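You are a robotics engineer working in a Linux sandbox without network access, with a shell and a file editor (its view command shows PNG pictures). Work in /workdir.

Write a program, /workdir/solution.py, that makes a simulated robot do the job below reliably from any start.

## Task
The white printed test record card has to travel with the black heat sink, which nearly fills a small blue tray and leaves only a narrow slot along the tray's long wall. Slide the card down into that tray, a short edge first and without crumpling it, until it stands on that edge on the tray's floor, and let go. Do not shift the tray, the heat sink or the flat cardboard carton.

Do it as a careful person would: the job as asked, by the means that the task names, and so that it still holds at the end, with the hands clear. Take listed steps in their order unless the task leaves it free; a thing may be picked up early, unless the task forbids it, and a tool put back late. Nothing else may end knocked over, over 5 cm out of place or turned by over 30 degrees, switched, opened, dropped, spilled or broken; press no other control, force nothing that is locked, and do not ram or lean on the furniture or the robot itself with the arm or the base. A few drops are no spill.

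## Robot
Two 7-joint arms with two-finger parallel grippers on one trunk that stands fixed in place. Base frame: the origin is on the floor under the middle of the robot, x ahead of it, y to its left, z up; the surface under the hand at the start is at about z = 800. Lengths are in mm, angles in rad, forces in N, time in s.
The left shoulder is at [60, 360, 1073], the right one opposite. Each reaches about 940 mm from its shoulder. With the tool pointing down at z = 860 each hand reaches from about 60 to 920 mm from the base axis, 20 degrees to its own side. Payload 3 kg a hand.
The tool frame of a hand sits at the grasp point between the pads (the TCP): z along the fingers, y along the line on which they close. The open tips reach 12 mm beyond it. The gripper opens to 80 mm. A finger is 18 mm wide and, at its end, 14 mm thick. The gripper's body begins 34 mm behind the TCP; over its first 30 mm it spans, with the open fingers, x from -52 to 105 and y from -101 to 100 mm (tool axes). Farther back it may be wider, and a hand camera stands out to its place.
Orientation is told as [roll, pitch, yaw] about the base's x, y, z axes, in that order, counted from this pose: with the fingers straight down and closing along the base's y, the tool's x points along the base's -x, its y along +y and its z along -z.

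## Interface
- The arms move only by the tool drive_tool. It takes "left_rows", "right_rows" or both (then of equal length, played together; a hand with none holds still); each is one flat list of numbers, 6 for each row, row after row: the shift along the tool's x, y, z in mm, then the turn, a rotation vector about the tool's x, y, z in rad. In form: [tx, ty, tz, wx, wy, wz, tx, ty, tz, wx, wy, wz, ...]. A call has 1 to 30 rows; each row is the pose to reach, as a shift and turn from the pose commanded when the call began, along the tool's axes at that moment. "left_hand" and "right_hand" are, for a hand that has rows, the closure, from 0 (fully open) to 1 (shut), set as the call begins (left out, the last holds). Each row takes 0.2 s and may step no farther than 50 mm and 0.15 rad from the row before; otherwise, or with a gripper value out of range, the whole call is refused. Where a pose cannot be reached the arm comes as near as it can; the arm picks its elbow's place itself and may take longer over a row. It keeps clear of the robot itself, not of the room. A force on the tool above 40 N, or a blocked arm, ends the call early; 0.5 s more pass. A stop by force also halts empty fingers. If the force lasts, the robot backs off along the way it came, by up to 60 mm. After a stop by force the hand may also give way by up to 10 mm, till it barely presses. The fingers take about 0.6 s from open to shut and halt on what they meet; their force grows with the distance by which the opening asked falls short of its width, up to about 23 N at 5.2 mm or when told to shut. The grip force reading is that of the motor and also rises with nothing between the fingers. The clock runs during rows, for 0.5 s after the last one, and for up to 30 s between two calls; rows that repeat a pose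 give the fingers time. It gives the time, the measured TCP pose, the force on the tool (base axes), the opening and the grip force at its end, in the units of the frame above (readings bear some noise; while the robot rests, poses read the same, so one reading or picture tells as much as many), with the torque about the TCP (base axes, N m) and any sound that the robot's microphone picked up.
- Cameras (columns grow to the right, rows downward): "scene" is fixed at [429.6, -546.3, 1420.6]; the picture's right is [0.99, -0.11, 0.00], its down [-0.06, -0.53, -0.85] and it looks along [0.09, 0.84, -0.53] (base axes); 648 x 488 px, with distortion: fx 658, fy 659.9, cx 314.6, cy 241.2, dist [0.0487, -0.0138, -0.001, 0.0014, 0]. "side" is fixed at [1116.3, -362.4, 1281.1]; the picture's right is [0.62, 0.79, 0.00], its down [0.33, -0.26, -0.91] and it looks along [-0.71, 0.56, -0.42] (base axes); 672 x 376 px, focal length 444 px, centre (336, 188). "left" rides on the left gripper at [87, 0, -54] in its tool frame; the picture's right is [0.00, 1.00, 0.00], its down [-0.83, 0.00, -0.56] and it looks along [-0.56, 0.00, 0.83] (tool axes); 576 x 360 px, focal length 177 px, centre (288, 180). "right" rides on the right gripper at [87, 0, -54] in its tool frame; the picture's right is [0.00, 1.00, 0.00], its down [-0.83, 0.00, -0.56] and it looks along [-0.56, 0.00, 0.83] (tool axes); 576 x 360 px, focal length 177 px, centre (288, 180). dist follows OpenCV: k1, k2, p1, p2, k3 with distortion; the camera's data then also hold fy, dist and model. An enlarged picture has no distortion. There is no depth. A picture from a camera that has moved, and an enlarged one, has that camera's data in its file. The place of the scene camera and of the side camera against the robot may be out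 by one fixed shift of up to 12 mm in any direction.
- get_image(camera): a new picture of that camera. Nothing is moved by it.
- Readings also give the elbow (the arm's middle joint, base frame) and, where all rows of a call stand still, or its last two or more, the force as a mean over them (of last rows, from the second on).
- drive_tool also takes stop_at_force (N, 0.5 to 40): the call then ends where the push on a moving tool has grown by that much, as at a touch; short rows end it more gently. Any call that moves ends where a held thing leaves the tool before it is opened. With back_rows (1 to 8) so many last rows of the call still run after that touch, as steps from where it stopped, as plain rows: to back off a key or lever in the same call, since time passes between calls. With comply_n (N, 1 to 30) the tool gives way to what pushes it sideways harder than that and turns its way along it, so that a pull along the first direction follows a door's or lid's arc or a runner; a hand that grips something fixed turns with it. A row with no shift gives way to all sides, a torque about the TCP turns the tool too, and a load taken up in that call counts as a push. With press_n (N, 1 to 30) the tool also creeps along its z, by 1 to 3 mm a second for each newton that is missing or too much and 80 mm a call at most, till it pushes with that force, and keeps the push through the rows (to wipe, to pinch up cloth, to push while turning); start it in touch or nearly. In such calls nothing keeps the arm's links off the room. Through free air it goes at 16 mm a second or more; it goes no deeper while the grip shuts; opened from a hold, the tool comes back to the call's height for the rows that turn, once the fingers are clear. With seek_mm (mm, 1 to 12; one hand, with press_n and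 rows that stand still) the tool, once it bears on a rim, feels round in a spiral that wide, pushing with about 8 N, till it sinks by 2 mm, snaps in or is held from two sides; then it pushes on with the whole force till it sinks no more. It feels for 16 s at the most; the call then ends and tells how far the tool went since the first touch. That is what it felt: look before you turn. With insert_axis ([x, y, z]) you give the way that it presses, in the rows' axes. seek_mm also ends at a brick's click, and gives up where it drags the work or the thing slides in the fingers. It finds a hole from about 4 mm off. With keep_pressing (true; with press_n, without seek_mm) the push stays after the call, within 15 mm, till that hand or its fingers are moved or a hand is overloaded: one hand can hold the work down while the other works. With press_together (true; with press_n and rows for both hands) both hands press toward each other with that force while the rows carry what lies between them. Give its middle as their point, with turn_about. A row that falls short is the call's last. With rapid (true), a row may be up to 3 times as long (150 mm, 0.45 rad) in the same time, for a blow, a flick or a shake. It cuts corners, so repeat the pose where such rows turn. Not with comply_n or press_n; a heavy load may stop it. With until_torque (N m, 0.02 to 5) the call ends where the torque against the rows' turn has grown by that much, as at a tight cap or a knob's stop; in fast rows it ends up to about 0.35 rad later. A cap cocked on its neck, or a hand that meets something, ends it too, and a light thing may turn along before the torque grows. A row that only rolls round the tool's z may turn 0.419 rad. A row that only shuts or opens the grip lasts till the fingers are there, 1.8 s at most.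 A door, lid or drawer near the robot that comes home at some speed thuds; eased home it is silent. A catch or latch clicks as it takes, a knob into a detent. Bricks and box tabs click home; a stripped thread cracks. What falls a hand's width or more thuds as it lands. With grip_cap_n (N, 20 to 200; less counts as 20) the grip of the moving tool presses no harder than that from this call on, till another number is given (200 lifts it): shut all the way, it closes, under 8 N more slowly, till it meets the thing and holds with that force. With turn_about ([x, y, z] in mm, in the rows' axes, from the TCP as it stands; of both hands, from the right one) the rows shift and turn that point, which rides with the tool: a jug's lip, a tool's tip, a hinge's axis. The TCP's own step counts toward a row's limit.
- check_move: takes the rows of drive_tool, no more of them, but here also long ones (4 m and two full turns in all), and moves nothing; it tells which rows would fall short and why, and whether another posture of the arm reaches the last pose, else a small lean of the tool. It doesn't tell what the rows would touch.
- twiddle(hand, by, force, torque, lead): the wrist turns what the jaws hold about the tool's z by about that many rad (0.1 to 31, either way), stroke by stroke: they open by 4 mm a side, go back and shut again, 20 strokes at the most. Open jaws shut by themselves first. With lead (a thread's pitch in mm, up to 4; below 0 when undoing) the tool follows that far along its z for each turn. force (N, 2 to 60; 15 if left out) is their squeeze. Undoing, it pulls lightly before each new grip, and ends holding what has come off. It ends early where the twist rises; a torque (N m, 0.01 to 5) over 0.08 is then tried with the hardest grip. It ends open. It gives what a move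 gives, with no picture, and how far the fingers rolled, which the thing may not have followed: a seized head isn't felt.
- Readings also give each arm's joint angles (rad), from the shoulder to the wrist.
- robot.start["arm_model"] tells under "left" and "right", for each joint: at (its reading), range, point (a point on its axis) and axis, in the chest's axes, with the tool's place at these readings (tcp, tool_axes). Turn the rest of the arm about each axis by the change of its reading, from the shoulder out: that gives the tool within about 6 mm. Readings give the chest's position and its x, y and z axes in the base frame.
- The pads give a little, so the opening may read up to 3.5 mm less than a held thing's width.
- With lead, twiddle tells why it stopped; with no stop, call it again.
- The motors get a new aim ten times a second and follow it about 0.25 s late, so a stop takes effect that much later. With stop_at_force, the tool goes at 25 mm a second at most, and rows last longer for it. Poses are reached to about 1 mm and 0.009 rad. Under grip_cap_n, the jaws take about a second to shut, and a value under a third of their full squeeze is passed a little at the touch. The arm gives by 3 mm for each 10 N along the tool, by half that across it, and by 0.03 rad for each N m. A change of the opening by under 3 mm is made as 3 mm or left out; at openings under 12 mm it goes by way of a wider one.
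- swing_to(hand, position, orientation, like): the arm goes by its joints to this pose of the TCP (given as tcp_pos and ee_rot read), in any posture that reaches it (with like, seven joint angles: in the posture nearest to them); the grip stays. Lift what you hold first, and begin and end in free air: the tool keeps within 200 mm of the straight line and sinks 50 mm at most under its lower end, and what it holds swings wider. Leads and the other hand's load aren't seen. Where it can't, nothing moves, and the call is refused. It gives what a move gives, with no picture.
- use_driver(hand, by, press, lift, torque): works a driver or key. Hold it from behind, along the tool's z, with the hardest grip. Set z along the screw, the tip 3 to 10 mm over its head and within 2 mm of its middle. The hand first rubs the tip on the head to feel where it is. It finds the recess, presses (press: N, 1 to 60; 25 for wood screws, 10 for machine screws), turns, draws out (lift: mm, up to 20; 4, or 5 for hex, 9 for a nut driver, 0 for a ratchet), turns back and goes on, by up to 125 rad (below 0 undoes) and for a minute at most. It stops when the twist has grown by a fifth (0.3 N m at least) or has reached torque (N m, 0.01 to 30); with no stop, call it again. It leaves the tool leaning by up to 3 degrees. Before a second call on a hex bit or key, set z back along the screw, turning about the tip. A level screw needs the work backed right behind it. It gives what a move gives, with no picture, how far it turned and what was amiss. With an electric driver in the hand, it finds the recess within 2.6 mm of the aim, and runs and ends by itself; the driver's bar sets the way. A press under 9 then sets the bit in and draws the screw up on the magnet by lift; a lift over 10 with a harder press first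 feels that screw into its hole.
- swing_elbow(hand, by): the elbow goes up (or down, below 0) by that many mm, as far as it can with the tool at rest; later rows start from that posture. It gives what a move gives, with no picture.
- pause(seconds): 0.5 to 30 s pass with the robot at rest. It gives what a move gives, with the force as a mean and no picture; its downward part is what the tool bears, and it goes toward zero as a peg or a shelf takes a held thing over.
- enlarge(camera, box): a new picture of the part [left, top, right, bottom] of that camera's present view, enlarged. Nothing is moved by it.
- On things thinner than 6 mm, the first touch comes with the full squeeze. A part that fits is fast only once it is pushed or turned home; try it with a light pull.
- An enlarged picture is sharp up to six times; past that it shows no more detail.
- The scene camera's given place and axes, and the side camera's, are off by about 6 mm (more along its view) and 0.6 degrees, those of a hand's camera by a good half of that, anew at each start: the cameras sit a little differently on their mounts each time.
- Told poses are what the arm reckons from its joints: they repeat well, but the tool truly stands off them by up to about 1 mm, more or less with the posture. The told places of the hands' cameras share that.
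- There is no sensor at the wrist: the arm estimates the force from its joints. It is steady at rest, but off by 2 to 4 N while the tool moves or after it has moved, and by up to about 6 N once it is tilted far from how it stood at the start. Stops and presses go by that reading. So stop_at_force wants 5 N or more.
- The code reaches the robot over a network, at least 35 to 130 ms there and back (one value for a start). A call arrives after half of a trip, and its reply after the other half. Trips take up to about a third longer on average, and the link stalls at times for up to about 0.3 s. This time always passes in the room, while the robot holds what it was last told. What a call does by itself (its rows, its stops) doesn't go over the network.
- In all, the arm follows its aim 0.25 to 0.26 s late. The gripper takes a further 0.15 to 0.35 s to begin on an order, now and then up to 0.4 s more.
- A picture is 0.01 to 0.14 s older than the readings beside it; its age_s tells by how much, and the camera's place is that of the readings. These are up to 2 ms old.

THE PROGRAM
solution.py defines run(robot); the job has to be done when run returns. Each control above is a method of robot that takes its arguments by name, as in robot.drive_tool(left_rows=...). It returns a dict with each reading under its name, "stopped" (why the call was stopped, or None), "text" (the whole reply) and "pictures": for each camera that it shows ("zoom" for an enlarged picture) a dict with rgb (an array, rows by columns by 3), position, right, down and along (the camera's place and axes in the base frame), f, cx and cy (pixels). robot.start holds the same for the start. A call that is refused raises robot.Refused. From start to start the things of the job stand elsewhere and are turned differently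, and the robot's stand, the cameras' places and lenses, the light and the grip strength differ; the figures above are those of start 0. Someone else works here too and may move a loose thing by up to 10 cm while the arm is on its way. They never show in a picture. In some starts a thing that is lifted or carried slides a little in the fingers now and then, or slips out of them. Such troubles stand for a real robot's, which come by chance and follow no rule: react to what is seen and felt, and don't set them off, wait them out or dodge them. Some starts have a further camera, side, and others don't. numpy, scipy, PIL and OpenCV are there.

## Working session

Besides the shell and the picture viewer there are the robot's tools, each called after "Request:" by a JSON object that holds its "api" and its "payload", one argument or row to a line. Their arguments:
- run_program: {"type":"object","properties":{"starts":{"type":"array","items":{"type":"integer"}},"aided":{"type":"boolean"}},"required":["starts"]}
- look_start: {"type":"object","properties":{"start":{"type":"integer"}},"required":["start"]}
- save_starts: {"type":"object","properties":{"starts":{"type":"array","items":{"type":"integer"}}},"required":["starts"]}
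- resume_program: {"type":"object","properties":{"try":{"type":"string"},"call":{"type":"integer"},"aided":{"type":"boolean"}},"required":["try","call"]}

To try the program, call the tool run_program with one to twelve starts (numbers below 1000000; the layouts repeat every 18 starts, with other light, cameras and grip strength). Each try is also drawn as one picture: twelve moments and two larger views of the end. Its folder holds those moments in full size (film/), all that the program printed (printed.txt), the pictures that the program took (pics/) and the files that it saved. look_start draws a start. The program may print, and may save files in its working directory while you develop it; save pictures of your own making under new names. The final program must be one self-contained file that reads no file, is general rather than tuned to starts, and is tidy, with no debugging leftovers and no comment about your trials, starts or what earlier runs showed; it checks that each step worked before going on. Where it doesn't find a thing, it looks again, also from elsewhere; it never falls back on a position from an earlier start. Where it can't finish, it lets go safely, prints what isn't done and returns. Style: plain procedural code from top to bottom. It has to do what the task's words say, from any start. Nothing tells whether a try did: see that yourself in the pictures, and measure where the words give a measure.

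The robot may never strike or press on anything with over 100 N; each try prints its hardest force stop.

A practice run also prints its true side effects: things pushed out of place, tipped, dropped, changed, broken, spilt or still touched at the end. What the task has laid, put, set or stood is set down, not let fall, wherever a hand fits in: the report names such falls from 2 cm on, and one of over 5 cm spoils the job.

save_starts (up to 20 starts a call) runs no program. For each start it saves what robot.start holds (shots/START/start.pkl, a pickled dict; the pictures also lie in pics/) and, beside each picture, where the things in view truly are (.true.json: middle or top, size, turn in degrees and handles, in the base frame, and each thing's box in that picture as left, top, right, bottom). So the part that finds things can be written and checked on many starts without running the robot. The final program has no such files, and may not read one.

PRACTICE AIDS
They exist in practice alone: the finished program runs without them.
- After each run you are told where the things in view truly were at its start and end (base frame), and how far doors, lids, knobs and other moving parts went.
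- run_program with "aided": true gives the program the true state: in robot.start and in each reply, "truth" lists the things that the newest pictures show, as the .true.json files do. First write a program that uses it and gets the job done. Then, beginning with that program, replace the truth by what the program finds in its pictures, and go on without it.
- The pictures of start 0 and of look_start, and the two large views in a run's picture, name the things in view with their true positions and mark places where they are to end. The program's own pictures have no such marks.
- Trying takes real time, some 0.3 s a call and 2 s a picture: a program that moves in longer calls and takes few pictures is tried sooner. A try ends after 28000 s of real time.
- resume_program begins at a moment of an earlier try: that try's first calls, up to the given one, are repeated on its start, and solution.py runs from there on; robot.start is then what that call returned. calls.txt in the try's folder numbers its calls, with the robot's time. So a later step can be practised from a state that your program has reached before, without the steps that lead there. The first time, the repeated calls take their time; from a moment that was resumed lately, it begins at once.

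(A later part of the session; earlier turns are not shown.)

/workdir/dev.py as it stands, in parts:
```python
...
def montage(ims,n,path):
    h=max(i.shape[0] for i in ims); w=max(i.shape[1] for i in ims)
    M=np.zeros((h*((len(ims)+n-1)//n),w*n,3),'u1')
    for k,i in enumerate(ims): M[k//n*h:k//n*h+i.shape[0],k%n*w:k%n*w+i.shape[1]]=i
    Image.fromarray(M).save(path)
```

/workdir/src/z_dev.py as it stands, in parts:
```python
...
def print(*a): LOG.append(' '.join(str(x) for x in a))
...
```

```bash
cd /workdir && ls runs/009_start7; grep -v "TEXT \['hardest" runs/009_start7/log.txt | cut -c1-200 | grep -v "true card" | head -170
```

```text
calls.txt
film
film.png
log.txt
pics
printed.txt
solution.py
true tray 334.5 483.0 885.0
    bench ('362.9 -44.75', np.float64(-385.0), np.float64(509.0))
  drive e0.7/0.002 l t=5.2 uvz 342.3 490.4 1051.0 [-0.002  0.085 -0.78 ] F [0.2, 0.5, 0.8] gap 80.1 q [0.25, 0.18, 0.22, 1.87, -0.07, 1.17, -0.28] 
    tray 338.6 485.3 901.8 yaw -44.65
    sink 7.229922724714565
  drive e0.9/0.005 l t=8.9 uvz -20.6 587.4 1129.6 [ 0.002  0.002 -0.005] F [0.2, -0.9, 0.0] gap 80.1 q [-0.09, -0.67, -0.09, 2.54, -0.06, 1.27, -0.15] 
  drive e0.4/0.002 r t=11.1 uvz 517.5 555.0 1007.8 [-0.002 -0.126 -0.108] F [-0.2, 0.4, -2.0] gap 80.1 q [0.47, 0.89, 0.1, 0.91, -0.16, 1.25, 0.68] 
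    lying card uv 572.2 586.1 yaw 13.0
    edge v 365.6 ang -45.35 
    clutter 10 0 [(678, 678), (671, 685), (692, 678), (685, 685), (707, 678), (700, 685), (714, 685), (410, 1060), (417, 1067), (487, 1138)]
    drag right 62.0 [0.   0.   2.88 0.48] 22 22 tall 0
  drive e0.9/0.006 r t=20.3 uvz 572.5 586.4 844.6 [0.    0.483 3.101] F [-1.4, 2.0, -1.2] gap 61.9 q [0.29, 1.12, 0.31, 1.04, -0.8, 0.68, -2.18] 
    lying card None
  drive e1.3/0.001 r t=21.6 uvz 573.5 585.9 873.9 [0.    0.482 3.101] F [-2.2, 0.9, -3.3] gap 61.9 q [0.28, 1.07, 0.33, 1.07, -0.78, 0.71, -2.2] 
  drive e0.9/0.003 r t=29.8 uvz 525.8 550.4 1007.5 [ 0.002 -0.125 -0.121] F [-1.3, 2.0, -1.5] gap 80.1 q [0.46, 0.87, 0.09, 0.94, -0.15, 1.24, 0.68] 
    lying card uv 548.0 643.5 yaw 14.6
    edge v 365.9 ang -45.33 
    clutter 10 0 [(678, 678), (671, 685), (692, 678), (685, 685), (707, 678), (700, 685), (325, 1060), (714, 685), (332, 1067), (410, 1145)]
    drag left 78.0 [18.    0.   -3.93  0.48] 27 28 tall 0
  drive e1.2/0.007 r t=33.3 uvz 565.5 140.4 1129.6 [ 0.002 -0.007 -0.002] F [0.7, 1.5, -2.7] gap 80.1 q [0.16, -0.36, -0.02, 2.3, -0.01, 1.2, 0.14] 
  drive e2.7/0.006 l t=43.0 uvz 557.8 661.1 846.9 [-0.005  0.483 -3.666] F [0.4, 1.3, 0.6] gap 80.1 q [0.09, 1.13, 0.38, 1.09, -0.4, 0.51, -3.18] 
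    lying card uv 545.0 641.5 yaw 15.1
  drive e1.0/0.004 l t=44.2 uvz 558.4 659.9 823.7 [ 0.004  0.483 -3.67 ] F [-0.4, -1.0, -0.3] gap 80.1 q [0.09, 1.19, 0.39, 1.05, -0.4, 0.49, -3.2] 
  drive e9.0/0.007 l t=45.9 uvz 559.2 659.9 815.9 [-2.000e-03  4.850e-01 -3.679e+00] F [2.1, -0.3, 0.2] gap 80.1 q [0.1, 1.21, 0.39, 1.04, -0.41, 0.48, -3.2] stopped in row 5 (left hand): the force on
     TEXT ['the left forearm leant on something, up to 8 N']
    lying card None
  drive e1.6/0.010 l t=47.1 uvz 558.7 659.8 844.4 [-2.000e-03  4.750e-01 -3.679e+00] F [-0.6, -0.7, 0.8] gap 80.1 q [0.09, 1.15, 0.4, 1.07, -0.41, 0.52, -3.2] 
     TEXT ['the left forearm leant on something, up to 5 N']
  drive e2.7/0.005 l t=56.0 uvz -22.3 587.5 1127.6 [-0.005  0.002  0.002] F [0.7, 0.0, -1.2] gap 80.1 q [-0.13, -0.67, -0.06, 2.55, -0.04, 1.27, -0.17] 
  drive e1.2/0.005 r t=59.1 uvz 486.3 579.7 1015.6 [-0.003 -0.211  0.028] F [1.1, 0.4, -3.1] gap 80.1 q [0.51, 0.89, 0.13, 0.9, -0.23, 1.18, 0.62] 
    TRAYMOVED [577.0, 105.0, 885.0] [578. 105. 885.]
    lying card uv 547.7 643.3 yaw 14.5
    edge v 366.1 ang -45.36 
    clutter 89 63 [(226, 834), (212, 876), (226, 890), (197, 933), (240, 919), (226, 961), (707, 678)]
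    drag left 78.0 [18.    0.   -3.93  0.48] 27 28 tall 63
  drive e2.3/0.010 r t=62.9 uvz 566.3 140.1 1128.2 [ 0.005 -0.01  -0.002] F [0.0, 0.8, -2.2] gap 80.1 q [0.14, -0.36, -0.01, 2.31, 0.0, 1.18, 0.13] 
  drive e3.9/0.011 l t=72.0 uvz 559.0 661.7 847.7 [-0.011  0.485 -3.672] F [-1.1, -0.5, -0.7] gap 80.1 q [0.08, 1.14, 0.4, 1.08, -0.44, 0.51, -3.17] 
    lying card uv 544.9 640.6 yaw 15.1
  drive e0.9/0.004 l t=73.3 uvz 557.8 658.4 822.4 [ 0.     0.484 -3.675] F [-0.3, 1.5, 0.5] gap 80.1 q [0.08, 1.19, 0.4, 1.06, -0.44, 0.49, -3.18] 
  drive e8.2/0.003 l t=74.8 uvz 558.3 659.2 815.2 [ 0.     0.477 -3.676] F [-0.2, 0.2, 0.5] gap 80.1 q [0.09, 1.21, 0.4, 1.04, -0.44, 0.5, -3.18] stopped in row 4 (left hand): the force on the tool ch
     TEXT ['the left forearm leant on something, up to 6 N']
    TRAYMOVED [577.0, 106.0, 885.0] [577. 105. 885.]
    lying card None
  drive e1.3/0.002 l t=76.1 uvz 557.3 659.7 844.6 [ 0.     0.475 -3.676] F [1.6, -1.6, 0.6] gap 80.1 q [0.07, 1.15, 0.42, 1.08, -0.44, 0.52, -3.18] 
  drive e2.6/0.009 l t=85.0 uvz -21.7 588.9 1128.5 [-0.009 -0.002  0.   ] F [2.1, -1.1, 0.2] gap 80.1 q [-0.17, -0.67, -0.04, 2.54, -0.01, 1.26, -0.19] 
  drive e0.6/0.001 r t=88.2 uvz 486.8 579.5 1015.5 [-0.001 -0.215  0.028] F [-0.4, 0.1, -1.1] gap 80.1 q [0.5, 0.9, 0.15, 0.9, -0.25, 1.18, 0.63] 
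    lying card uv 548.0 643.8 yaw 14.5
    edge v 366.3 ang -45.40 
    clutter 92 66 [(212, 834), (212, 876), (219, 898), (261, 883), (219, 940), (233, 968), (332, 1067)]
    drag left 78.0 [18.    0.   -3.93  0.48] 27 28 tall 66
  drive e1.2/0.004 r t=92.8 uvz 566.1 142.3 1129.3 [-0.004  0.    -0.002] F [-0.8, 1.1, 0.1] gap 80.1 q [0.12, -0.35, 0.01, 2.29, 0.0, 1.2, 0.13] 
  drive e1.1/0.001 l t=101.7 uvz 558.3 660.2 844.0 [-1.000e-03  4.800e-01 -3.674e+00] F [-0.4, -0.3, 0.3] gap 80.1 q [0.07, 1.16, 0.43, 1.07, -0.46, 0.52, -3.17] 
    lying card uv 545.2 641.3 yaw 15.1
  drive e0.5/0.002 l t=102.8 uvz 558.0 660.0 822.8 [-1.000e-03  4.800e-01 -3.676e+00] F [-0.3, -0.4, -1.1] gap 80.1 q [0.08, 1.2, 0.42, 1.05, -0.46, 0.5, -3.17] 
  drive e9.7/0.010 l t=104.1 uvz 560.0 661.1 816.4 [-0.004  0.49  -3.672] F [0.1, -0.8, 1.0] gap 80.1 q [0.08, 1.22, 0.42, 1.02, -0.46, 0.49, -3.17] 
     TEXT ['the left forearm leant on something, up to 25 N']
  drive e10.7/0.012 l t=105.3 uvz 558.2 659.4 836.0 [-2.000e-03  4.780e-01 -3.674e+00] F [0.0, -0.8, 1.0] gap 80.1 q [0.07, 1.17, 0.43, 1.07, -0.46, 0.52, -3.16] 
     TEXT ['the left forearm leant on something, up to 25 N']
  drive e1.1/0.003 l t=114.2 uvz -20.7 587.3 1130.9 [-0.003  0.002  0.003] F [-0.7, -1.3, -0.5] gap 80.1 q [-0.17, -0.67, -0.03, 2.54, -0.02, 1.27, -0.18] 
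  drive e1.7/0.004 r t=117.2 uvz 487.6 580.0 1017.5 [ 0.004 -0.216  0.024] F [-1.8, 1.6, -3.3] gap 80.1 q [0.49, 0.89, 0.16, 0.9, -0.26, 1.18, 0.63] 
    TRAYMOVED [576.0, 106.0, 885.0] [577. 106. 885.]
    lying card uv 547.2 643.9 yaw 14.5
    edge v 366.7 ang -45.30 
    clutter 105 79 [(219, 827), (240, 848), (233, 883), (261, 883), (254, 919), (240, 975), (410, 1145)]
    drag left 78.0 [18.    0.   -3.93  0.48] 27 28 tall 79
  drive e0.9/0.005 r t=121.1 uvz 565.4 140.6 1130.1 [-0.002 -0.005  0.005] F [-0.2, 2.0, -2.4] gap 80.1 q [0.11, -0.36, 0.03, 2.3, 0.01, 1.2, 0.12] 
  drive e0.8/0.005 l t=130.2 uvz 557.8 660.4 845.3 [-0.005  0.482 -3.673] F [-0.2, 1.0, -2.3] gap 80.1 q [0.07, 1.15, 0.43, 1.08, -0.46, 0.52, -3.16] 
    lying card uv 545.1 641.3 yaw 15.1
  drive e0.8/0.005 l t=131.2 uvz 558.0 659.1 823.3 [ 0.005  0.482 -3.67 ] F [0.2, -0.6, 1.7] gap 80.1 q [0.07, 1.2, 0.43, 1.05, -0.46, 0.5, -3.17] 
  drive e9.6/0.009 l t=132.8 uvz 559.5 661.6 816.2 [-0.005  0.489 -3.67 ] F [-0.1, -0.4, 2.6] gap 80.1 q [0.08, 1.22, 0.42, 1.02, -0.46, 0.49, -3.17] 
     TEXT ['the left forearm leant on something, up to 27 N']
  drive e10.3/0.013 l t=134.0 uvz 557.3 660.7 836.2 [-0.005  0.476 -3.674] F [0.7, -0.6, -0.4] gap 80.1 q [0.07, 1.17, 0.43, 1.07, -0.46, 0.52, -3.16] 
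     TEXT ['the left forearm leant on something, up to 27 N']
  drive e3.1/0.007 l t=142.9 uvz -21.8 589.5 1128.5 [-0.007  0.002 -0.002] F [0.0, -1.3, 0.1] gap 80.1 q [-0.17, -0.66, -0.04, 2.54, -0.02, 1.27, -0.2] 
  drive e1.9/0.008 r t=146.7 uvz 487.6 578.6 1016.7 [ 0.003 -0.213  0.019] F [0.1, 1.2, -2.7] gap 80.1 q [0.48, 0.89, 0.17, 0.92, -0.26, 1.17, 0.64] 
    TRAYMOVED [575.0, 106.0, 885.0] [576. 106. 885.]
    lying card uv 548.2 643.9 yaw 14.5
    edge v 366.1 ang -45.35 
    clutter 97 73 [(212, 834), (205, 883), (205, 912), (240, 905), (240, 933), (240, 975), (410, 1145)]
    drag left 78.0 [18.    0.   -3.93  0.48] 27 28 tall 73
  drive e2.8/0.009 r t=151.2 uvz 567.7 143.3 1129.5 [-0.002  0.002  0.009] F [-1.8, 0.0, -1.2] gap 80.1 q [0.09, -0.34, 0.04, 2.28, 0.01, 1.2, 0.12] 
  drive e0.4/0.007 l t=160.2 uvz 558.8 659.8 844.9 [-0.007  0.48  -3.679] F [-0.3, 0.5, 1.6] gap 80.1 q [0.07, 1.16, 0.43, 1.07, -0.46, 0.52, -3.17] 
    lying card uv 545.0 641.5 yaw 15.1
  drive e1.1/0.004 l t=161.2 uvz 558.2 660.2 822.0 [ 0.004  0.48  -3.672] F [-0.7, -0.6, -0.7] gap 80.1 q [0.07, 1.2, 0.43, 1.04, -0.46, 0.5, -3.18] 
  drive e8.6/0.009 l t=162.6 uvz 559.3 661.5 815.3 [ 0.     0.489 -3.669] F [1.7, -0.3, -0.4] gap 80.1 q [0.08, 1.23, 0.42, 1.02, -0.46, 0.49, -3.17] 
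     TEXT ['the left forearm leant on something, up to 22 N']
  drive e9.8/0.011 l t=163.8 uvz 557.9 659.7 835.8 [ 2.00e-03  4.78e-01 -3.67e+00] F [-0.5, -1.0, -1.5] gap 80.1 q [0.07, 1.17, 0.43, 1.06, -0.46, 0.52, -3.16] 
     TEXT ['the left forearm leant on something, up to 22 N']
  drive e1.1/0.005 l t=172.7 uvz -21.2 585.9 1130.5 [ 0.002 -0.003  0.005] F [1.5, -0.4, -1.2] gap 80.1 q [-0.17, -0.68, -0.03, 2.55, -0.02, 1.27, -0.18] 
  drive e2.1/0.004 r t=176.0 uvz 489.7 580.4 1016.0 [-0.002 -0.218  0.022] F [-1.7, 1.2, -1.3] gap 80.1 q [0.48, 0.9, 0.18, 0.9, -0.28, 1.18, 0.64] 
    lying card uv 549.7 645.2 yaw 14.7
    edge v 366.4 ang -45.32 
    clutter 76 47 [(226, 834), (212, 876), (268, 862), (254, 890), (233, 926), (240, 961), (325, 1060)]
    drag left 78.0 [18.    0.   -3.93  0.48] 27 28 tall 47
  drive e0.5/0.005 r t=179.7 uvz 565.9 141.1 1129.8 [ 0.002 -0.001  0.005] F [1.3, 2.1, -3.1] gap 80.1 q [0.08, -0.35, 0.04, 2.29, 0.02, 1.2, 0.12] 
  drive e1.3/0.005 l t=188.7 uvz 560.9 660.2 845.3 [-2.000e-03  4.830e-01 -3.675e+00] F [0.0, 0.4, 0.3] gap 80.1 q [0.07, 1.16, 0.43, 1.06, -0.45, 0.53, -3.17] 
    lying card uv 546.8 642.4 yaw 15.3
  drive e0.6/0.005 l t=189.7 uvz 559.7 660.6 822.9 [-2.000e-03  4.820e-01 -3.675e+00] F [-0.3, -0.6, 1.4] gap 80.1 q [0.08, 1.21, 0.42, 1.03, -0.46, 0.51, -3.18] 
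  drive e8.2/0.007 l t=191.2 uvz 560.2 661.6 815.1 [ 0.     0.473 -3.665] F [-0.8, 0.6, 2.0] gap 80.1 q [0.09, 1.23, 0.41, 1.0, -0.46, 0.52, -3.17] stopped in row 4 (left hand): the force on the tool 
    lying card uv 547.5 642.9 yaw 15.2
  drive e2.3/0.014 l t=192.7 uvz 561.8 662.5 814.8 [-2.000e-03  4.940e-01 -3.672e+00] F [-2.3, 1.3, 9.1] gap 80.1 q [0.08, 1.24, 0.42, 1.0, -0.46, 0.49, -3.18] 
     TEXT ['the left forearm leant on something, up to 19 N']
  drive e216.8/0.518 l t=193.9 uvz 566.0 643.3 817.4 [-2.000e-03  4.960e-01 -3.665e+00] F [0.0, -0.9, -1.1] gap 80.1 q [0.11, 1.2, 0.4, 1.05, -0.47, 0.47, -3.12] stopped in row 4 (left hand): the arm 
     TEXT ['the left forearm leant on something, up to 43 N', 'hardest press of base, trunk or arm so far: 42 N', 'stops so far: 1']
  drive e3.5/0.004 l t=195.1 uvz 564.9 643.5 844.1 [-2.000e-03  4.920e-01 -3.665e+00] F [-1.1, -1.0, -1.2] gap 80.1 q [0.09, 1.14, 0.42, 1.1, -0.47, 0.49, -3.12] 
     TEXT ['the left forearm leant on something, up to 9 N', 'hardest press of base, trunk or arm so far: 42 N', 'stops so far: 1']
  drive e1.4/0.002 l t=204.0 uvz -20.8 587.3 1131.3 [-0.002  0.001  0.002] F [-0.5, -1.5, -2.0] gap 80.1 q [-0.16, -0.67, -0.04, 2.54, -0.02, 1.28, -0.18] 
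  drive e0.8/0.003 r t=206.3 uvz 557.9 407.9 988.4 [-0.003  0.082 -0.791] F [-0.6, 2.2, -0.7] gap 80.1 q [0.23, 0.48, 0.16, 1.62, -0.0, 1.09, 1.17] 
    TRAYMOVED [562.0, 101.0, 885.0] [575. 106. 885.]
    lying card uv 554.8 627.3 yaw 14.7
    edge v 362.6 ang -45.18 
    clutter 10 0 [(671, 671), (664, 678), (685, 671), (678, 678), (671, 685), (700, 671), (692, 678), (685, 685), (707, 678), (700, 685)]
    drag left 78.0 [18.    0.   -3.93  0.48] 25 26 tall 0
  drive e1.0/0.002 r t=209.3 uvz 566.2 140.5 1129.9 [ 0.    -0.002 -0.002] F [-0.6, 2.3, -0.2] gap 80.1 q [0.06, -0.36, 0.06, 2.29, 0.02, 1.2, 0.12] 
  drive e1.4/0.002 l t=218.4 uvz 564.0 643.6 844.3 [ 0.     0.478 -3.67 ] F [-0.4, 0.4, 0.7] gap 80.1 q [0.09, 1.14, 0.42, 1.09, -0.46, 0.52, -3.13] 
    lying card uv 551.5 627.2 yaw 15.3
  drive e1.4/0.002 l t=219.4 uvz 566.3 642.8 823.6 [ 0.     0.478 -3.67 ] F [0.2, -1.0, 0.1] gap 80.1 q [0.1, 1.2, 0.41, 1.05, -0.47, 0.5, -3.14] 
  drive e8.2/0.002 l t=221.1 uvz 565.6 643.8 815.1 [ 0.     0.478 -3.67 ] F [1.1, 0.4, -1.0] gap 80.1 q [0.1, 1.21, 0.41, 1.03, -0.47, 0.5, -3.14] stopped in row 5 (left hand): the force on the tool c
    lying card None
  drive e1.1/0.000 l t=222.3 uvz 564.5 643.8 844.9 [ 0.     0.478 -3.67 ] F [-0.7, -0.8, 0.6] gap 80.1 q [0.09, 1.15, 0.42, 1.09, -0.47, 0.52, -3.13] 
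  drive e3.7/0.007 l t=231.3 uvz -21.6 584.8 1127.0 [-0.007 -0.007  0.007] F [0.0, 1.1, -0.6] gap 80.1 q [-0.2, -0.68, -0.01, 2.56, 0.0, 1.26, -0.2] 
  drive e1.9/0.000 r t=235.1 uvz 494.0 561.7 1016.9 [ 0.    -0.218  0.019] F [-1.9, 1.3, -4.3] gap 80.1 q [0.44, 0.8, 0.2, 1.08, -0.29, 1.1, 0.65] 
    lying card uv 554.8 630.2 yaw 14.7
    edge v 366.1 ang -45.35 
    clutter 71 48 [(226, 834), (226, 862), (240, 876), (226, 905), (261, 898), (247, 940), (714, 685)]
    drag left 78.0 [18.    0.   -3.93  0.48] 25 26 tall 48
  drive e1.3/0.004 r t=239.6 uvz 564.6 141.8 1129.5 [-0.002 -0.004 -0.002] F [-0.4, 0.1, 0.0] gap 80.1 q [0.06, -0.36, 0.07, 2.3, 0.02, 1.2, 0.12] 
  drive e2.8/0.004 l t=248.5 uvz 565.2 643.8 843.3 [ 0.     0.477 -3.674] F [-0.5, 0.1, 0.4] gap 80.1 q [0.08, 1.16, 0.44, 1.07, -0.49, 0.53, -3.13] 
    lying card uv 551.8 627.6 yaw 15.2
  drive e1.4/0.004 l t=249.6 uvz 564.0 646.7 822.5 [ 0.     0.482 -3.674] F [-0.6, 0.3, -0.9] gap 80.1 q [0.09, 1.2, 0.43, 1.05, -0.49, 0.5, -3.13] 
  drive e8.3/0.005 l t=251.0 uvz 564.6 645.9 815.2 [ 0.     0.48  -3.665] F [1.6, -0.3, -1.0] gap 80.1 q [0.09, 1.22, 0.42, 1.03, -0.5, 0.5, -3.12] stopped in row 4 (left hand): the force on the tool 
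     TEXT ['the left forearm leant on something, up to 5 N', 'hardest press of base, trunk or arm so far: 42 N', 'stops so far: 1']
    lying card uv 552.8 627.3 yaw 15.3
  drive e2.1/0.012 l t=252.5 uvz 567.0 646.9 815.0 [ 0.     0.492 -3.671] F [-3.3, 1.0, 13.9] gap 80.1 q [0.09, 1.23, 0.43, 1.02, -0.5, 0.49, -3.14] 
     TEXT ['the left forearm leant on something, up to 11 N', 'hardest press of base, trunk or arm so far: 42 N', 'stops so far: 1']
  drive e178.0/0.516 l t=254.1 uvz 572.7 604.1 817.5 [-2.000e-03  4.920e-01 -3.663e+00] F [-0.4, -0.9, -0.5] gap 80.1 q [0.14, 1.16, 0.39, 1.13, -0.53, 0.44, -3.02] stopped in row 6 (left hand): the a
     TEXT ['the left forearm leant on something, up to 43 N', 'hardest press of base, trunk or arm so far: 42 N', 'stops so far: 2']
  drive e3.3/0.003 l t=255.3 uvz 571.3 604.5 844.5 [-2.000e-03  4.890e-01 -3.661e+00] F [0.3, -0.7, -0.9] gap 80.1 q [0.13, 1.1, 0.41, 1.17, -0.52, 0.47, -3.01] 
     TEXT ['the left forearm leant on something, up to 10 N', 'hardest press of base, trunk or arm so far: 42 N', 'stops so far: 2']
  drive e2.9/0.004 l t=264.2 uvz -20.6 589.2 1131.6 [-0.004  0.     0.   ] F [2.7, -0.2, -1.5] gap 80.1 q [-0.19, -0.66, -0.01, 2.53, -0.0, 1.27, -0.2] 
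  drive e0.7/0.003 r t=267.1 uvz 558.6 406.9 988.5 [-0.002  0.086 -0.789] F [-1.6, -0.3, -2.2] gap 80.1 q [0.21, 0.48, 0.19, 1.62, -0.01, 1.09, 1.17] 
    TRAYMOVED [536.0, 94.0, 885.0] [562. 101. 885.]
    lying card uv 562.5 591.2 yaw 14.8
    edge v 362.7 ang -45.12 
    clutter 9 0 [(671, 671), (685, 671), (678, 678), (671, 685), (700, 671), (692, 678), (685, 685), (707, 678), (700, 685)]
    drag right 62.0 [0.   0.   2.88 0.48] 24 24 tall 0
  drive e0.8/0.003 r t=277.3 uvz 563.7 591.4 845.1 [0.    0.481 3.135] F [0.0, 1.1, -1.2] gap 61.9 q [0.23, 1.16, 0.44, 1.02, -0.93, 0.72, -2.17] 
    lying card uv 557.2 592.5 yaw 14.9
  drive e0.5/0.003 r t=278.4 uvz 563.4 592.1 823.5 [0.    0.483 3.135] F [-2.6, 1.0, -1.3] gap 61.9 q [0.25, 1.2, 0.43, 0.99, -0.93, 0.7, -2.16] 
  drive e8.0/0.003 r t=280.0 uvz 563.1 592.6 814.9 [0.    0.481 3.135] F [-1.8, 0.9, -1.4] gap 61.9 q [0.25, 1.22, 0.42, 0.97, -0.93, 0.7, -2.17] stopped in row 5 (right hand): the force on the tool c
    lying card uv 557.5 593.3 yaw 14.8
  drive e1.2/0.005 r t=281.4 uvz 563.8 593.2 814.7 [0.    0.483 3.143] F [-7.4, -2.3, 16.6] gap 61.9 q [0.25, 1.23, 0.42, 0.96, -0.93, 0.69, -2.18] 
  drive e2.5/0.012 r t=287.6 uvz 563.8 396.3 815.1 [0.    0.492 3.667] F [1.5, 9.3, 17.0] gap 61.9 q [-0.18, 0.76, 0.45, 1.93, -1.19, 0.11, -2.42] 
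  drive e11.6/0.016 r t=288.8 uvz 563.5 393.4 833.9 [-0.004  0.476  3.663] F [-4.0, 1.7, -2.0] gap 61.9 q [-0.24, 0.72, 0.52, 1.97, -1.12, 0.16, -2.49] 
  drive e1.0/0.007 r t=298.9 uvz 559.3 392.7 989.6 [-0.002  0.085 -0.794] F [-2.4, 0.9, -3.0] gap 80.1 q [0.14, 0.44, 0.26, 1.68, -0.04, 1.07, 1.18] 
    lying card uv 559.4 392.5 yaw 39.4
    edge v 362.6 ang -45.13 
  drive e0.7/0.003 l t=304.1 uvz 197.3 597.1 1097.3 [ 0.002 -0.799 -1.576] F [-0.5, 0.1, 0.9] gap 80.1 q [0.62, -0.12, -0.7, 2.21, 0.78, 1.22, -2.0] 
    tray None
  drive e1.0/0.004 l t=307.7 uvz 349.9 485.1 1050.8 [ 0.     0.082 -0.784] F [0.9, -0.3, -0.4] gap 80.1 q [0.7, 0.2, -0.25, 1.85, 0.03, 1.17, -0.34] 
    tray 317.2 447.0 902.1 yaw -52.86
    sink 7.8877661301567885
  drive e1.2/0.007 l t=310.7 uvz -20.4 587.7 1129.5 [-0.007 -0.002 -0.   ] F [-0.2, -0.9, -1.6] gap 80.1 q [0.32, -0.74, -0.43, 2.53, -0.29, 1.31, 0.07] 
  drive e0.6/0.007 r t=312.2 uvz 553.6 392.5 988.6 [ 0.     0.076 -0.782] F [-1.5, 0.1, -1.2] gap 80.1 q [0.14, 0.44, 0.26, 1.7, -0.04, 1.05, 1.18] 
    lying card uv 559.8 392.6 yaw 39.4
    edge v 362.7 ang -45.14 
  drive e0.4/0.005 l t=317.3 uvz 171.3 559.7 1096.7 [ 0.002 -0.794 -1.578] F [-1.1, 1.1, 0.0] gap 80.1 q [1.34, -0.92, -1.25, 2.41, -0.1, 0.94, -1.33] 
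    tray 317.8 441.1 909.8 yaw -52.75
  drive e1.3/0.006 r t=322.2 uvz 548.1 282.6 891.0 [ 1.567  0.004 -0.89 ] F [-7.1, 5.1, 0.0] gap 39.9 q [-0.33, 0.44, 0.44, 2.5, 2.51, 1.27, -1.57] 
    lying card uv 559.5 394.3 yaw 39.2
```

View /workdir/runs/009_start7/film.png

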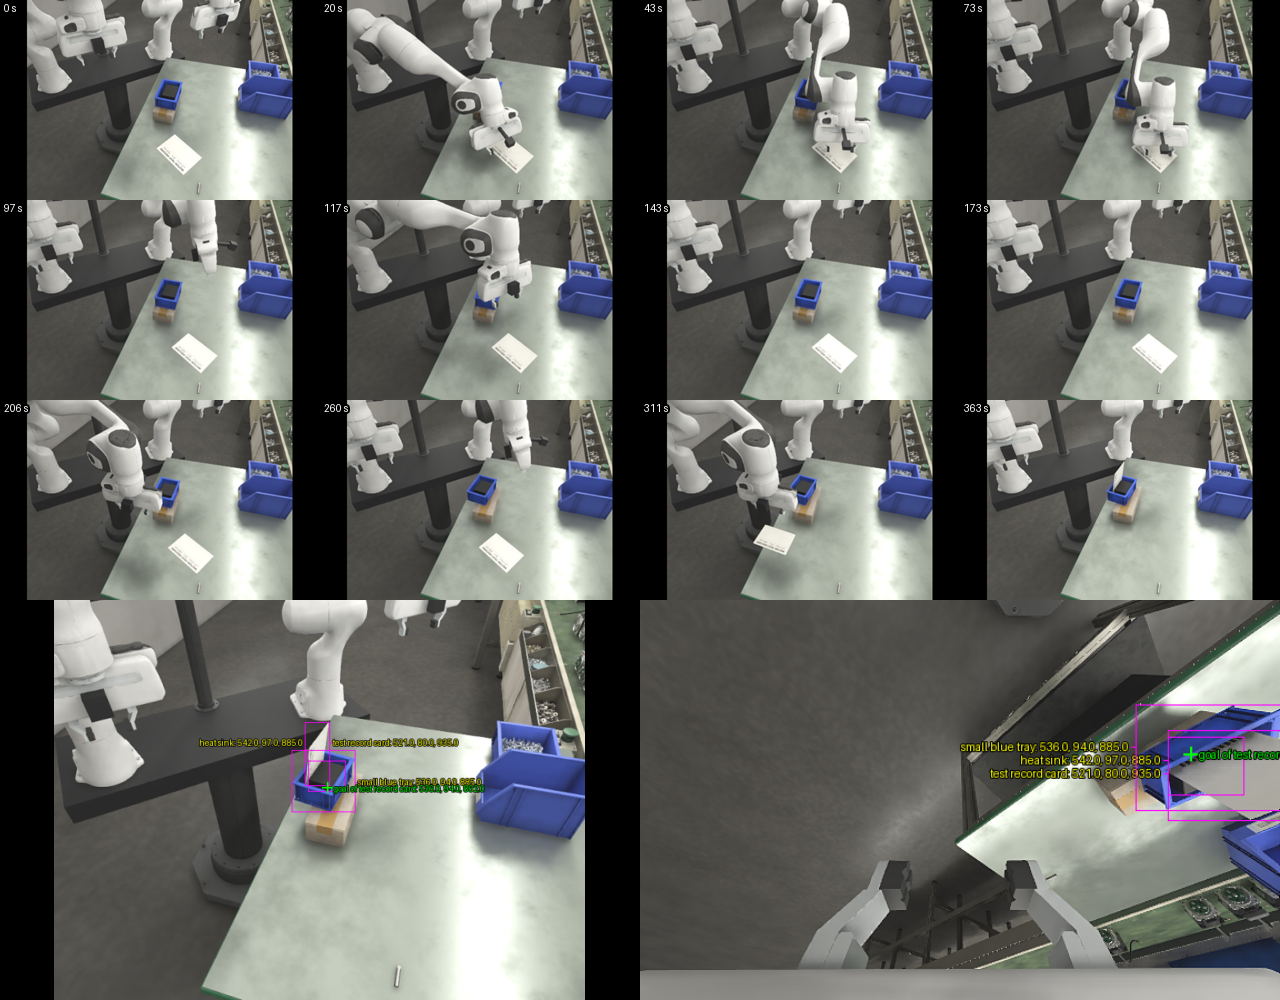

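```bash
cd /workdir && ls runs/009_start7/pics | grep png | head -20 | tr '\n' ' '; grep -v "TEXT \['hardest" runs/009_start9/log.txt | cut -c1-150 | grep -v "true card" | tail -42; ls runs/009_start9/pics | grep png | tr '\n' ' '; python3 - <<'EOF'
from dev import *
import glob
fs=sorted(glob.glob('runs/009_start7/pics/0*_left.png'))[2:5]+sorted(glob.glob('runs/009_start9/pics/*_zoom.png'))[:3]
montage([np.array(Image.open(f).convert('RGB')) for f in fs],3,'pics/o.png'); print(fs)
EOF
```

```text
000_left.png 000_right.png 000_scene.png 000_side.png 003_left.png 004_zoom.png 008_right.png 012_right.png 017_right.png 023_left.png 026_left.png 033_right.png 038_left.png 042_left.png 049_right.png 054_left.png 064_right.png 069_left.png 078_right.png 084_left.png   drive e0.4/0.005 r t=66.8 uvz 614.3 291.8 889.7 [ 1.566e+00 -1.000e-03 -7.890e-01] F [-0.3, 1.2, 5.0] gap 40.0 q [-0.27, 0.5, 0.27, 2.32, 2.28, 1.25
    lying card uv 613.3 392.3 yaw 44.4
  drive e0.7/0.007 r t=70.0 uvz 615.1 331.7 1013.5 [ 0.77   0.007 -0.785] F [-1.3, -0.3, 4.3] gap 40.0 q [-0.06, 0.16, 0.34, 2.18, 1.22, 0.33, -0.05] 
  drive e1.6/0.003 l t=73.4 uvz 332.0 485.1 1052.0 [ 0.002  0.08  -0.792] F [-0.8, 0.1, 0.8] gap 79.9 q [0.8, 0.15, -0.36, 1.92, 0.03, 1.15, -0.36] 
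    tray 319.0 486.0 913.2 yaw -44.98
    sink 7.272491953414099
  drive e2.1/0.007 l t=76.6 uvz -22.8 587.7 1129.0 [-0.007  0.002  0.004] F [0.1, -0.9, -0.9] gap 79.9 q [0.39, -0.77, -0.48, 2.53, -0.33, 1.33, 0.11]
  drive e1.3/0.002 r t=78.8 uvz 610.5 402.8 989.7 [-0.002  0.082 -0.792] F [-1.6, -1.6, 2.8] gap 79.9 q [0.27, 0.53, 0.03, 1.52, 0.06, 1.13, 1.06] 
    lying card uv 614.9 403.1 yaw 44.7
    edge v 369.9 ang -45.31 
  drive e0.3/0.012 l t=84.0 uvz 178.0 598.9 1096.6 [ 0.007 -0.796 -1.588] F [-2.6, 0.7, 1.1] gap 79.9 q [1.44, -0.97, -1.34, 2.28, -0.18, 1.0, -1.32] 
    tray 320.0 485.4 912.1 yaw -44.89
  drive e0.4/0.005 r t=88.0 uvz 614.3 291.8 890.3 [ 1.571 -0.002 -0.796] F [-2.1, 1.0, 5.4] gap 40.0 q [-0.36, 0.52, 0.35, 2.32, 2.26, 1.23, -1.44] 
    lying card uv 613.3 392.2 yaw 44.4
  drive e0.9/0.006 r t=91.4 uvz 614.2 331.8 1012.4 [ 0.765 -0.002 -0.787] F [-4.3, 0.0, 2.1] gap 40.0 q [-0.12, 0.17, 0.41, 2.18, 1.2, 0.31, -0.04] 
  drive e1.2/0.005 l t=95.0 uvz 331.3 485.3 1051.9 [-0.005  0.08  -0.79 ] F [-0.5, -1.5, 0.0] gap 79.9 q [1.55, 0.34, -1.2, 1.92, 0.31, 1.19, -0.56] 
    tray 319.4 486.0 912.4 yaw -44.98
    sink 7.262937876822787
  drive e1.4/0.004 l t=99.1 uvz -20.2 587.5 1130.7 [ 0.     0.    -0.004] F [-0.3, -1.0, 0.3] gap 79.9 q [0.79, -0.97, -0.74, 2.5, -0.59, 1.48, 0.37] 
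  drive e0.4/0.004 r t=101.3 uvz 609.8 403.5 989.2 [-0.004  0.087 -0.794] F [-1.6, -1.4, 1.1] gap 79.9 q [0.23, 0.54, 0.08, 1.51, 0.04, 1.14, 1.08] 
    lying card uv 615.2 403.2 yaw 44.7
    edge v 370.0 ang -45.31 
  drive e1.2/0.004 l t=106.6 uvz 178.3 599.4 1095.8 [ 0.002 -0.801 -1.572] F [-1.4, -1.2, -0.6] gap 79.9 q [1.57, -1.43, -1.31, 2.25, -0.66, 1.17, -0.
    tray 320.1 485.1 912.0 yaw -44.95
  drive e0.5/0.004 r t=110.6 uvz 614.8 291.8 890.3 [ 1.575 -0.003 -0.787] F [-0.4, 3.8, 5.5] gap 40.0 q [-0.42, 0.54, 0.41, 2.31, 2.24, 1.21, -1.45] 
    lying card uv 613.2 391.8 yaw 44.4
  drive e0.8/0.006 r t=114.0 uvz 615.3 332.2 1013.5 [ 0.765  0.002 -0.79 ] F [-0.9, -0.6, 3.1] gap 40.0 q [-0.18, 0.18, 0.47, 2.18, 1.18, 0.3, -0.02] 
  drive e1.1/0.002 l t=117.4 uvz 330.8 486.5 1051.5 [ 0.002  0.085 -0.789] F [-1.0, -0.3, 0.2] gap 79.9 q [2.38, -0.6, -1.7, 1.88, -0.62, 1.32, 0.09] 
    tray 318.9 484.8 910.3 yaw -45.10
    sink 7.320517595724953
  drive e1.2/0.004 l t=120.7 uvz -21.4 586.9 1128.8 [-0.002  0.    -0.004] F [0.2, -0.5, -0.2] gap 79.9 q [0.94, -1.09, -0.81, 2.48, -0.7, 1.58, 0.48]
  drive e1.0/0.004 r t=123.1 uvz 610.7 403.1 989.5 [-0.002  0.087 -0.794] F [-1.9, -1.7, 3.2] gap 79.9 q [0.2, 0.54, 0.12, 1.51, 0.02, 1.14, 1.09] 
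    lying card uv 614.6 403.1 yaw 44.7
    edge v 369.9 ang -45.31 
  drive e0.3/0.002 l t=128.4 uvz 178.1 597.4 1096.7 [ 0.002 -0.801 -1.574] F [-1.8, 0.6, 0.4] gap 79.9 q [1.57, -1.42, -1.31, 2.26, -0.66, 1.17, -0.96
    tray 320.1 484.9 912.2 yaw -45.02
  drive e1.2/0.004 r t=132.6 uvz 615.1 291.8 889.5 [ 1.572 -0.002 -0.787] F [-1.6, 2.7, 5.8] gap 40.0 q [-0.49, 0.56, 0.48, 2.31, 2.22, 1.18, -1.47] 
    lying card uv 613.1 392.2 yaw 44.4
  drive e0.5/0.005 r t=135.8 uvz 614.2 331.9 1013.6 [ 0.766  0.002 -0.794] F [-1.6, -0.4, 5.0] gap 40.0 q [-0.28, 0.18, 0.57, 2.19, 1.17, 0.28, -0.01]
Not done: the card does not stand in the slot.
  drive e0.3/0.004 l t=140.4 uvz -21.1 587.2 1130.1 [-0.002  0.004 -0.002] F [0.7, 0.0, -1.8] gap 79.9 q [0.78, -0.96, -0.73, 2.5, -0.58, 1.48, 0.36] 
  drive e0.9/0.003 r t=143.9 uvz 564.9 141.8 1130.4 [-0.003 -0.002 -0.002] F [0.2, 1.3, 1.4] gap 40.0 q [-0.37, -0.4, 0.45, 2.29, 0.18, 1.22, -0.01] 
000_left.png 000_right.png 000_scene.png 000_side.png 003_left.png 004_zoom.png 008_right.png 012_right.png 016_right.png 024_right.png 027_right.png 030_right.png 036_right.png 039_left.png 040_zoom.png 042_right.png 046_left.png 047_zoom.png 051_right.png 054_left.png 055_zoom.png 057_right.png 061_left.png 062_zoom.png 066_right.png 069_left.png 070_zoom.png 072_right.png 076_left.png 077_zoom.png 081_right.png 084_left.png 085_zoom.png 087_right.png ['runs/009_start7/pics/023_left.png', 'runs/009_start7/pics/026_left.png', 'runs/009_start7/pics/038_left.png', 'runs/009_start9/pics/004_zoom.png', 'runs/009_start9/pics/040_zoom.png', 'runs/009_start9/pics/047_zoom.png']
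```

View /workdir/pics/o.png

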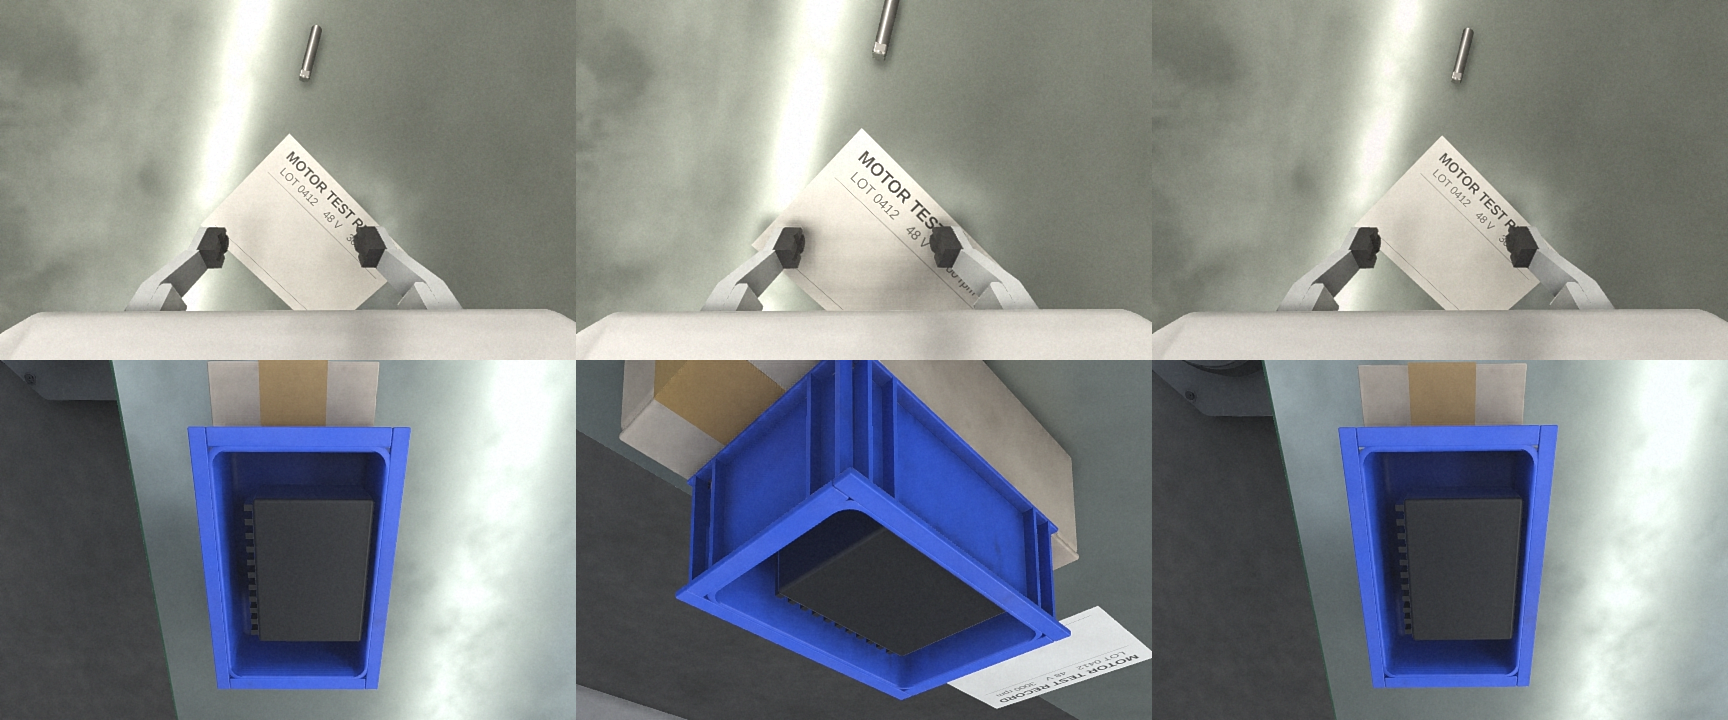

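```bash
cd /workdir && for s in 6 10 12 7; do echo == $s; cut -c1-110 runs/009_start$s/log.txt | head -24 | tail -17; done; grep -h TEXT runs/009_start*/log.txt | grep -v hardest | sort | uniq -c; head -12 runs/009_start7/calls.txt | cut -c1-200
```

```text
== 6
  drive e0.8/0.003 l t=9.6 uvz -21.3 586.5 1129.3 [-0.003 -0.003 -0.   ] F [-0.4, 1.2, 1.5] gap 80.0 q [-0.06,
  drive e1.9/0.006 r t=11.8 uvz 694.6 435.4 990.7 [-0.002  0.082 -0.796] F [-0.6, -0.6, -1.9] gap 80.0 q [0.21
    [get_image right] true card uvz 699 436 800 yaw 49 tilt 0 z [800.0, 800.0]
    lying card uv 700.6 436.6 yaw 48.5
    edge v 315.8 ang -45.28 
    clutter 7 0 [(735, 692), (742, 700), (735, 707), (756, 700), (749, 707), (770, 700), (763, 707)]
    drag right 62.0 [18.    0.   -2.36  0.  ] 11 11 tall 0
  drive e2.1/0.005 r t=15.5 uvz 698.9 455.0 840.7 [ 0.     0.004 -1.504] F [-1.0, -1.2, -1.1] gap 62.0 q [0.31
    [get_image right] true card uvz 681 387 800 yaw 50 tilt 0 z [800.0, 800.0]
    lying card None
  drive e0.5/0.000 r t=16.8 uvz 699.0 454.7 871.1 [ 0.     0.004 -1.504] F [0.9, -1.2, -2.0] gap 62.0 q [0.31,
  drive e0.9/0.004 r t=19.4 uvz 696.1 436.6 988.5 [-0.004  0.084 -0.791] F [-1.3, -1.5, -0.6] gap 80.0 q [0.22
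    [get_image right] true card uvz 681 387 800 yaw 50 tilt 0 z [800.0, 800.0]
    lying card uv 683.1 387.4 yaw 49.9
    edge v 315.8 ang -45.31 
    clutter 8 0 [(749, 692), (742, 700), (735, 707), (763, 692), (756, 700), (749, 707), (770, 700), (763, 707
    drag right 62.0 [18.    0.   -2.36  0.  ] 7 7 tall 0
== 10
  drive e1.4/0.005 l t=11.4 uvz -19.9 586.3 1129.7 [ 0.    -0.002 -0.005] F [1.2, 0.7, 2.5] gap 80.0 q [-0.19,
  drive e1.0/0.003 r t=13.4 uvz 447.4 575.4 1011.0 [ 0.    -0.159  0.011] F [0.3, -0.6, -0.6] gap 80.0 q [0.56
    [get_image right] true card uvz 493 626 800 yaw 129 tilt 0 z [800.0, 800.0]
    lying card uv 492.4 626.8 yaw -50.1
    edge v 415.8 ang -44.47 
    clutter 179 135 [(169, 876), (219, 940), (205, 982), (296, 933), (268, 989), (289, 1011), (459, 1195)]
    drag right 78.0 [-18.     0.     4.19   0.48] 29 30 tall 135
  drive e1.9/0.002 r t=23.2 uvz 475.2 631.3 845.3 [2.000e-03 4.800e-01 3.313e+00] F [0.8, -1.0, 0.9] gap 80.0 
    [get_image right] true card uvz 535 657 800 yaw 129 tilt 0 z [800.0, 800.0]
    lying card None
  drive e1.5/0.002 r t=24.6 uvz 475.5 630.2 874.4 [2.000e-03 4.800e-01 3.311e+00] F [2.3, 0.0, 0.1] gap 80.0 q
  drive e0.6/0.004 r t=33.1 uvz 443.4 576.4 1011.0 [ 0.    -0.164  0.009] F [0.9, -2.5, 0.3] gap 80.0 q [0.58,
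    [get_image right] true card uvz 535 657 800 yaw 129 tilt 0 z [800.0, 800.0]
    lying card uv 535.1 658.0 yaw -50.7
    edge v 416.3 ang -44.47 
    clutter 160 130 [(176, 883), (205, 954), (219, 968), (233, 982), (304, 954), (268, 1018), (346, 1110)]
    drag left 78.0 [  0.   -18.    -1.57   0.48] 27 32 tall 130
== 12
  drive e0.9/0.004 l t=10.8 uvz -20.4 586.7 1129.6 [ 0.004  0.    -0.002] F [-2.1, 0.6, -0.5] gap 80.0 q [-0.1
  drive e0.6/0.001 r t=13.9 uvz 484.0 557.1 1007.3 [ 0.001 -0.119 -0.089] F [-0.2, -1.2, -1.6] gap 80.0 q [0.5
    [get_image right] true card uvz 541 598 800 yaw 66 tilt 0 z [800.0, 800.0]
    lying card uv 541.2 594.9 yaw 66.7
    edge v 411.3 ang -44.74 
    clutter 32 9 [(254, 862), (233, 898), (240, 919), (261, 926), (579, 721), (601, 728), (417, 1110)]
    drag right 78.0 [18.    0.    2.36  0.48] 18 19 tall 9
  drive e0.5/0.005 r t=24.1 uvz 534.9 612.8 845.4 [0.005 0.478 3.524] F [0.2, 0.5, -1.2] gap 80.0 q [0.25, 1.1
    [get_image right] true card uvz 499 637 800 yaw 67 tilt 0 z [800.0, 800.0]
    lying card None
  drive e0.7/0.000 r t=26.2 uvz 535.2 613.0 874.8 [0.005 0.478 3.524] F [-0.9, -0.1, -3.5] gap 80.0 q [0.24, 1
  drive e0.7/0.004 r t=35.2 uvz 496.2 557.9 1006.5 [ 0.    -0.122 -0.099] F [0.8, -0.8, -1.6] gap 80.0 q [0.51
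    [get_image right] true card uvz 473 661 800 yaw 67 tilt 0 z [800.0, 800.0]
    lying card uv 473.2 657.1 yaw 67.0
    edge v 410.9 ang -44.74 
    clutter 22 0 [(254, 862), (261, 926), (572, 728), (608, 721), (608, 735), (388, 1195), (417, 1195), (431, 
    drag left 78.0 [18.    0.   -2.09  0.  ] 23 24 tall 0
== 7
  drive e0.9/0.005 l t=8.9 uvz -20.6 587.4 1129.6 [ 0.002  0.002 -0.005] F [0.2, -0.9, 0.0] gap 80.1 q [-0.09,
  drive e0.4/0.002 r t=11.1 uvz 517.5 555.0 1007.8 [-0.002 -0.126 -0.108] F [-0.2, 0.4, -2.0] gap 80.1 q [0.47
    [get_image right] true card uvz 569 586 800 yaw -167 tilt 0 z [800.0, 800.0]
    lying card uv 572.2 586.1 yaw 13.0
    edge v 365.6 ang -45.35 
    clutter 10 0 [(678, 678), (671, 685), (692, 678), (685, 685), (707, 678), (700, 685), (714, 685), (410, 10
    drag right 62.0 [0.   0.   2.88 0.48] 22 22 tall 0
  drive e0.9/0.006 r t=20.3 uvz 572.5 586.4 844.6 [0.    0.483 3.101] F [-1.4, 2.0, -1.2] gap 61.9 q [0.29, 1.
    [get_image right] true card uvz 547 635 800 yaw -166 tilt 0 z [800.0, 800.0]
    lying card None
  drive e1.3/0.001 r t=21.6 uvz 573.5 585.9 873.9 [0.    0.482 3.101] F [-2.2, 0.9, -3.3] gap 61.9 q [0.28, 1.
  drive e0.9/0.003 r t=29.8 uvz 525.8 550.4 1007.5 [ 0.002 -0.125 -0.121] F [-1.3, 2.0, -1.5] gap 80.1 q [0.46
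    [get_image right] true card uvz 544 643 800 yaw -165 tilt 0 z [800.0, 800.0]
    lying card uv 548.0 643.5 yaw 14.6
    edge v 365.9 ang -45.33 
    clutter 10 0 [(678, 678), (671, 685), (692, 678), (685, 685), (707, 678), (700, 685), (325, 1060), (714, 6
    drag left 78.0 [18.    0.   -3.93  0.48] 27 28 tall 0
      1      TEXT ['the left forearm leant on something, up to 19 N']
      2      TEXT ['the left forearm leant on something, up to 22 N']
      2      TEXT ['the left forearm leant on something, up to 25 N']
      2      TEXT ['the left forearm leant on something, up to 27 N']
      1      TEXT ['the left forearm leant on something, up to 5 N']
      1      TEXT ['the left forearm leant on something, up to 6 N']
      1      TEXT ['the left forearm leant on something, up to 8 N']
1 5.2 s drive_tool
2 5.2 s get_image
3 5.4 s enlarge
4 8.9 s drive_tool
5 11.1 s drive_tool
6 11.2 s get_image
7 16.0 s drive_tool
8 20.3 s drive_tool
9 20.4 s get_image
10 21.6 s drive_tool
11 25.8 s drive_tool
12 29.8 s drive_tool
```

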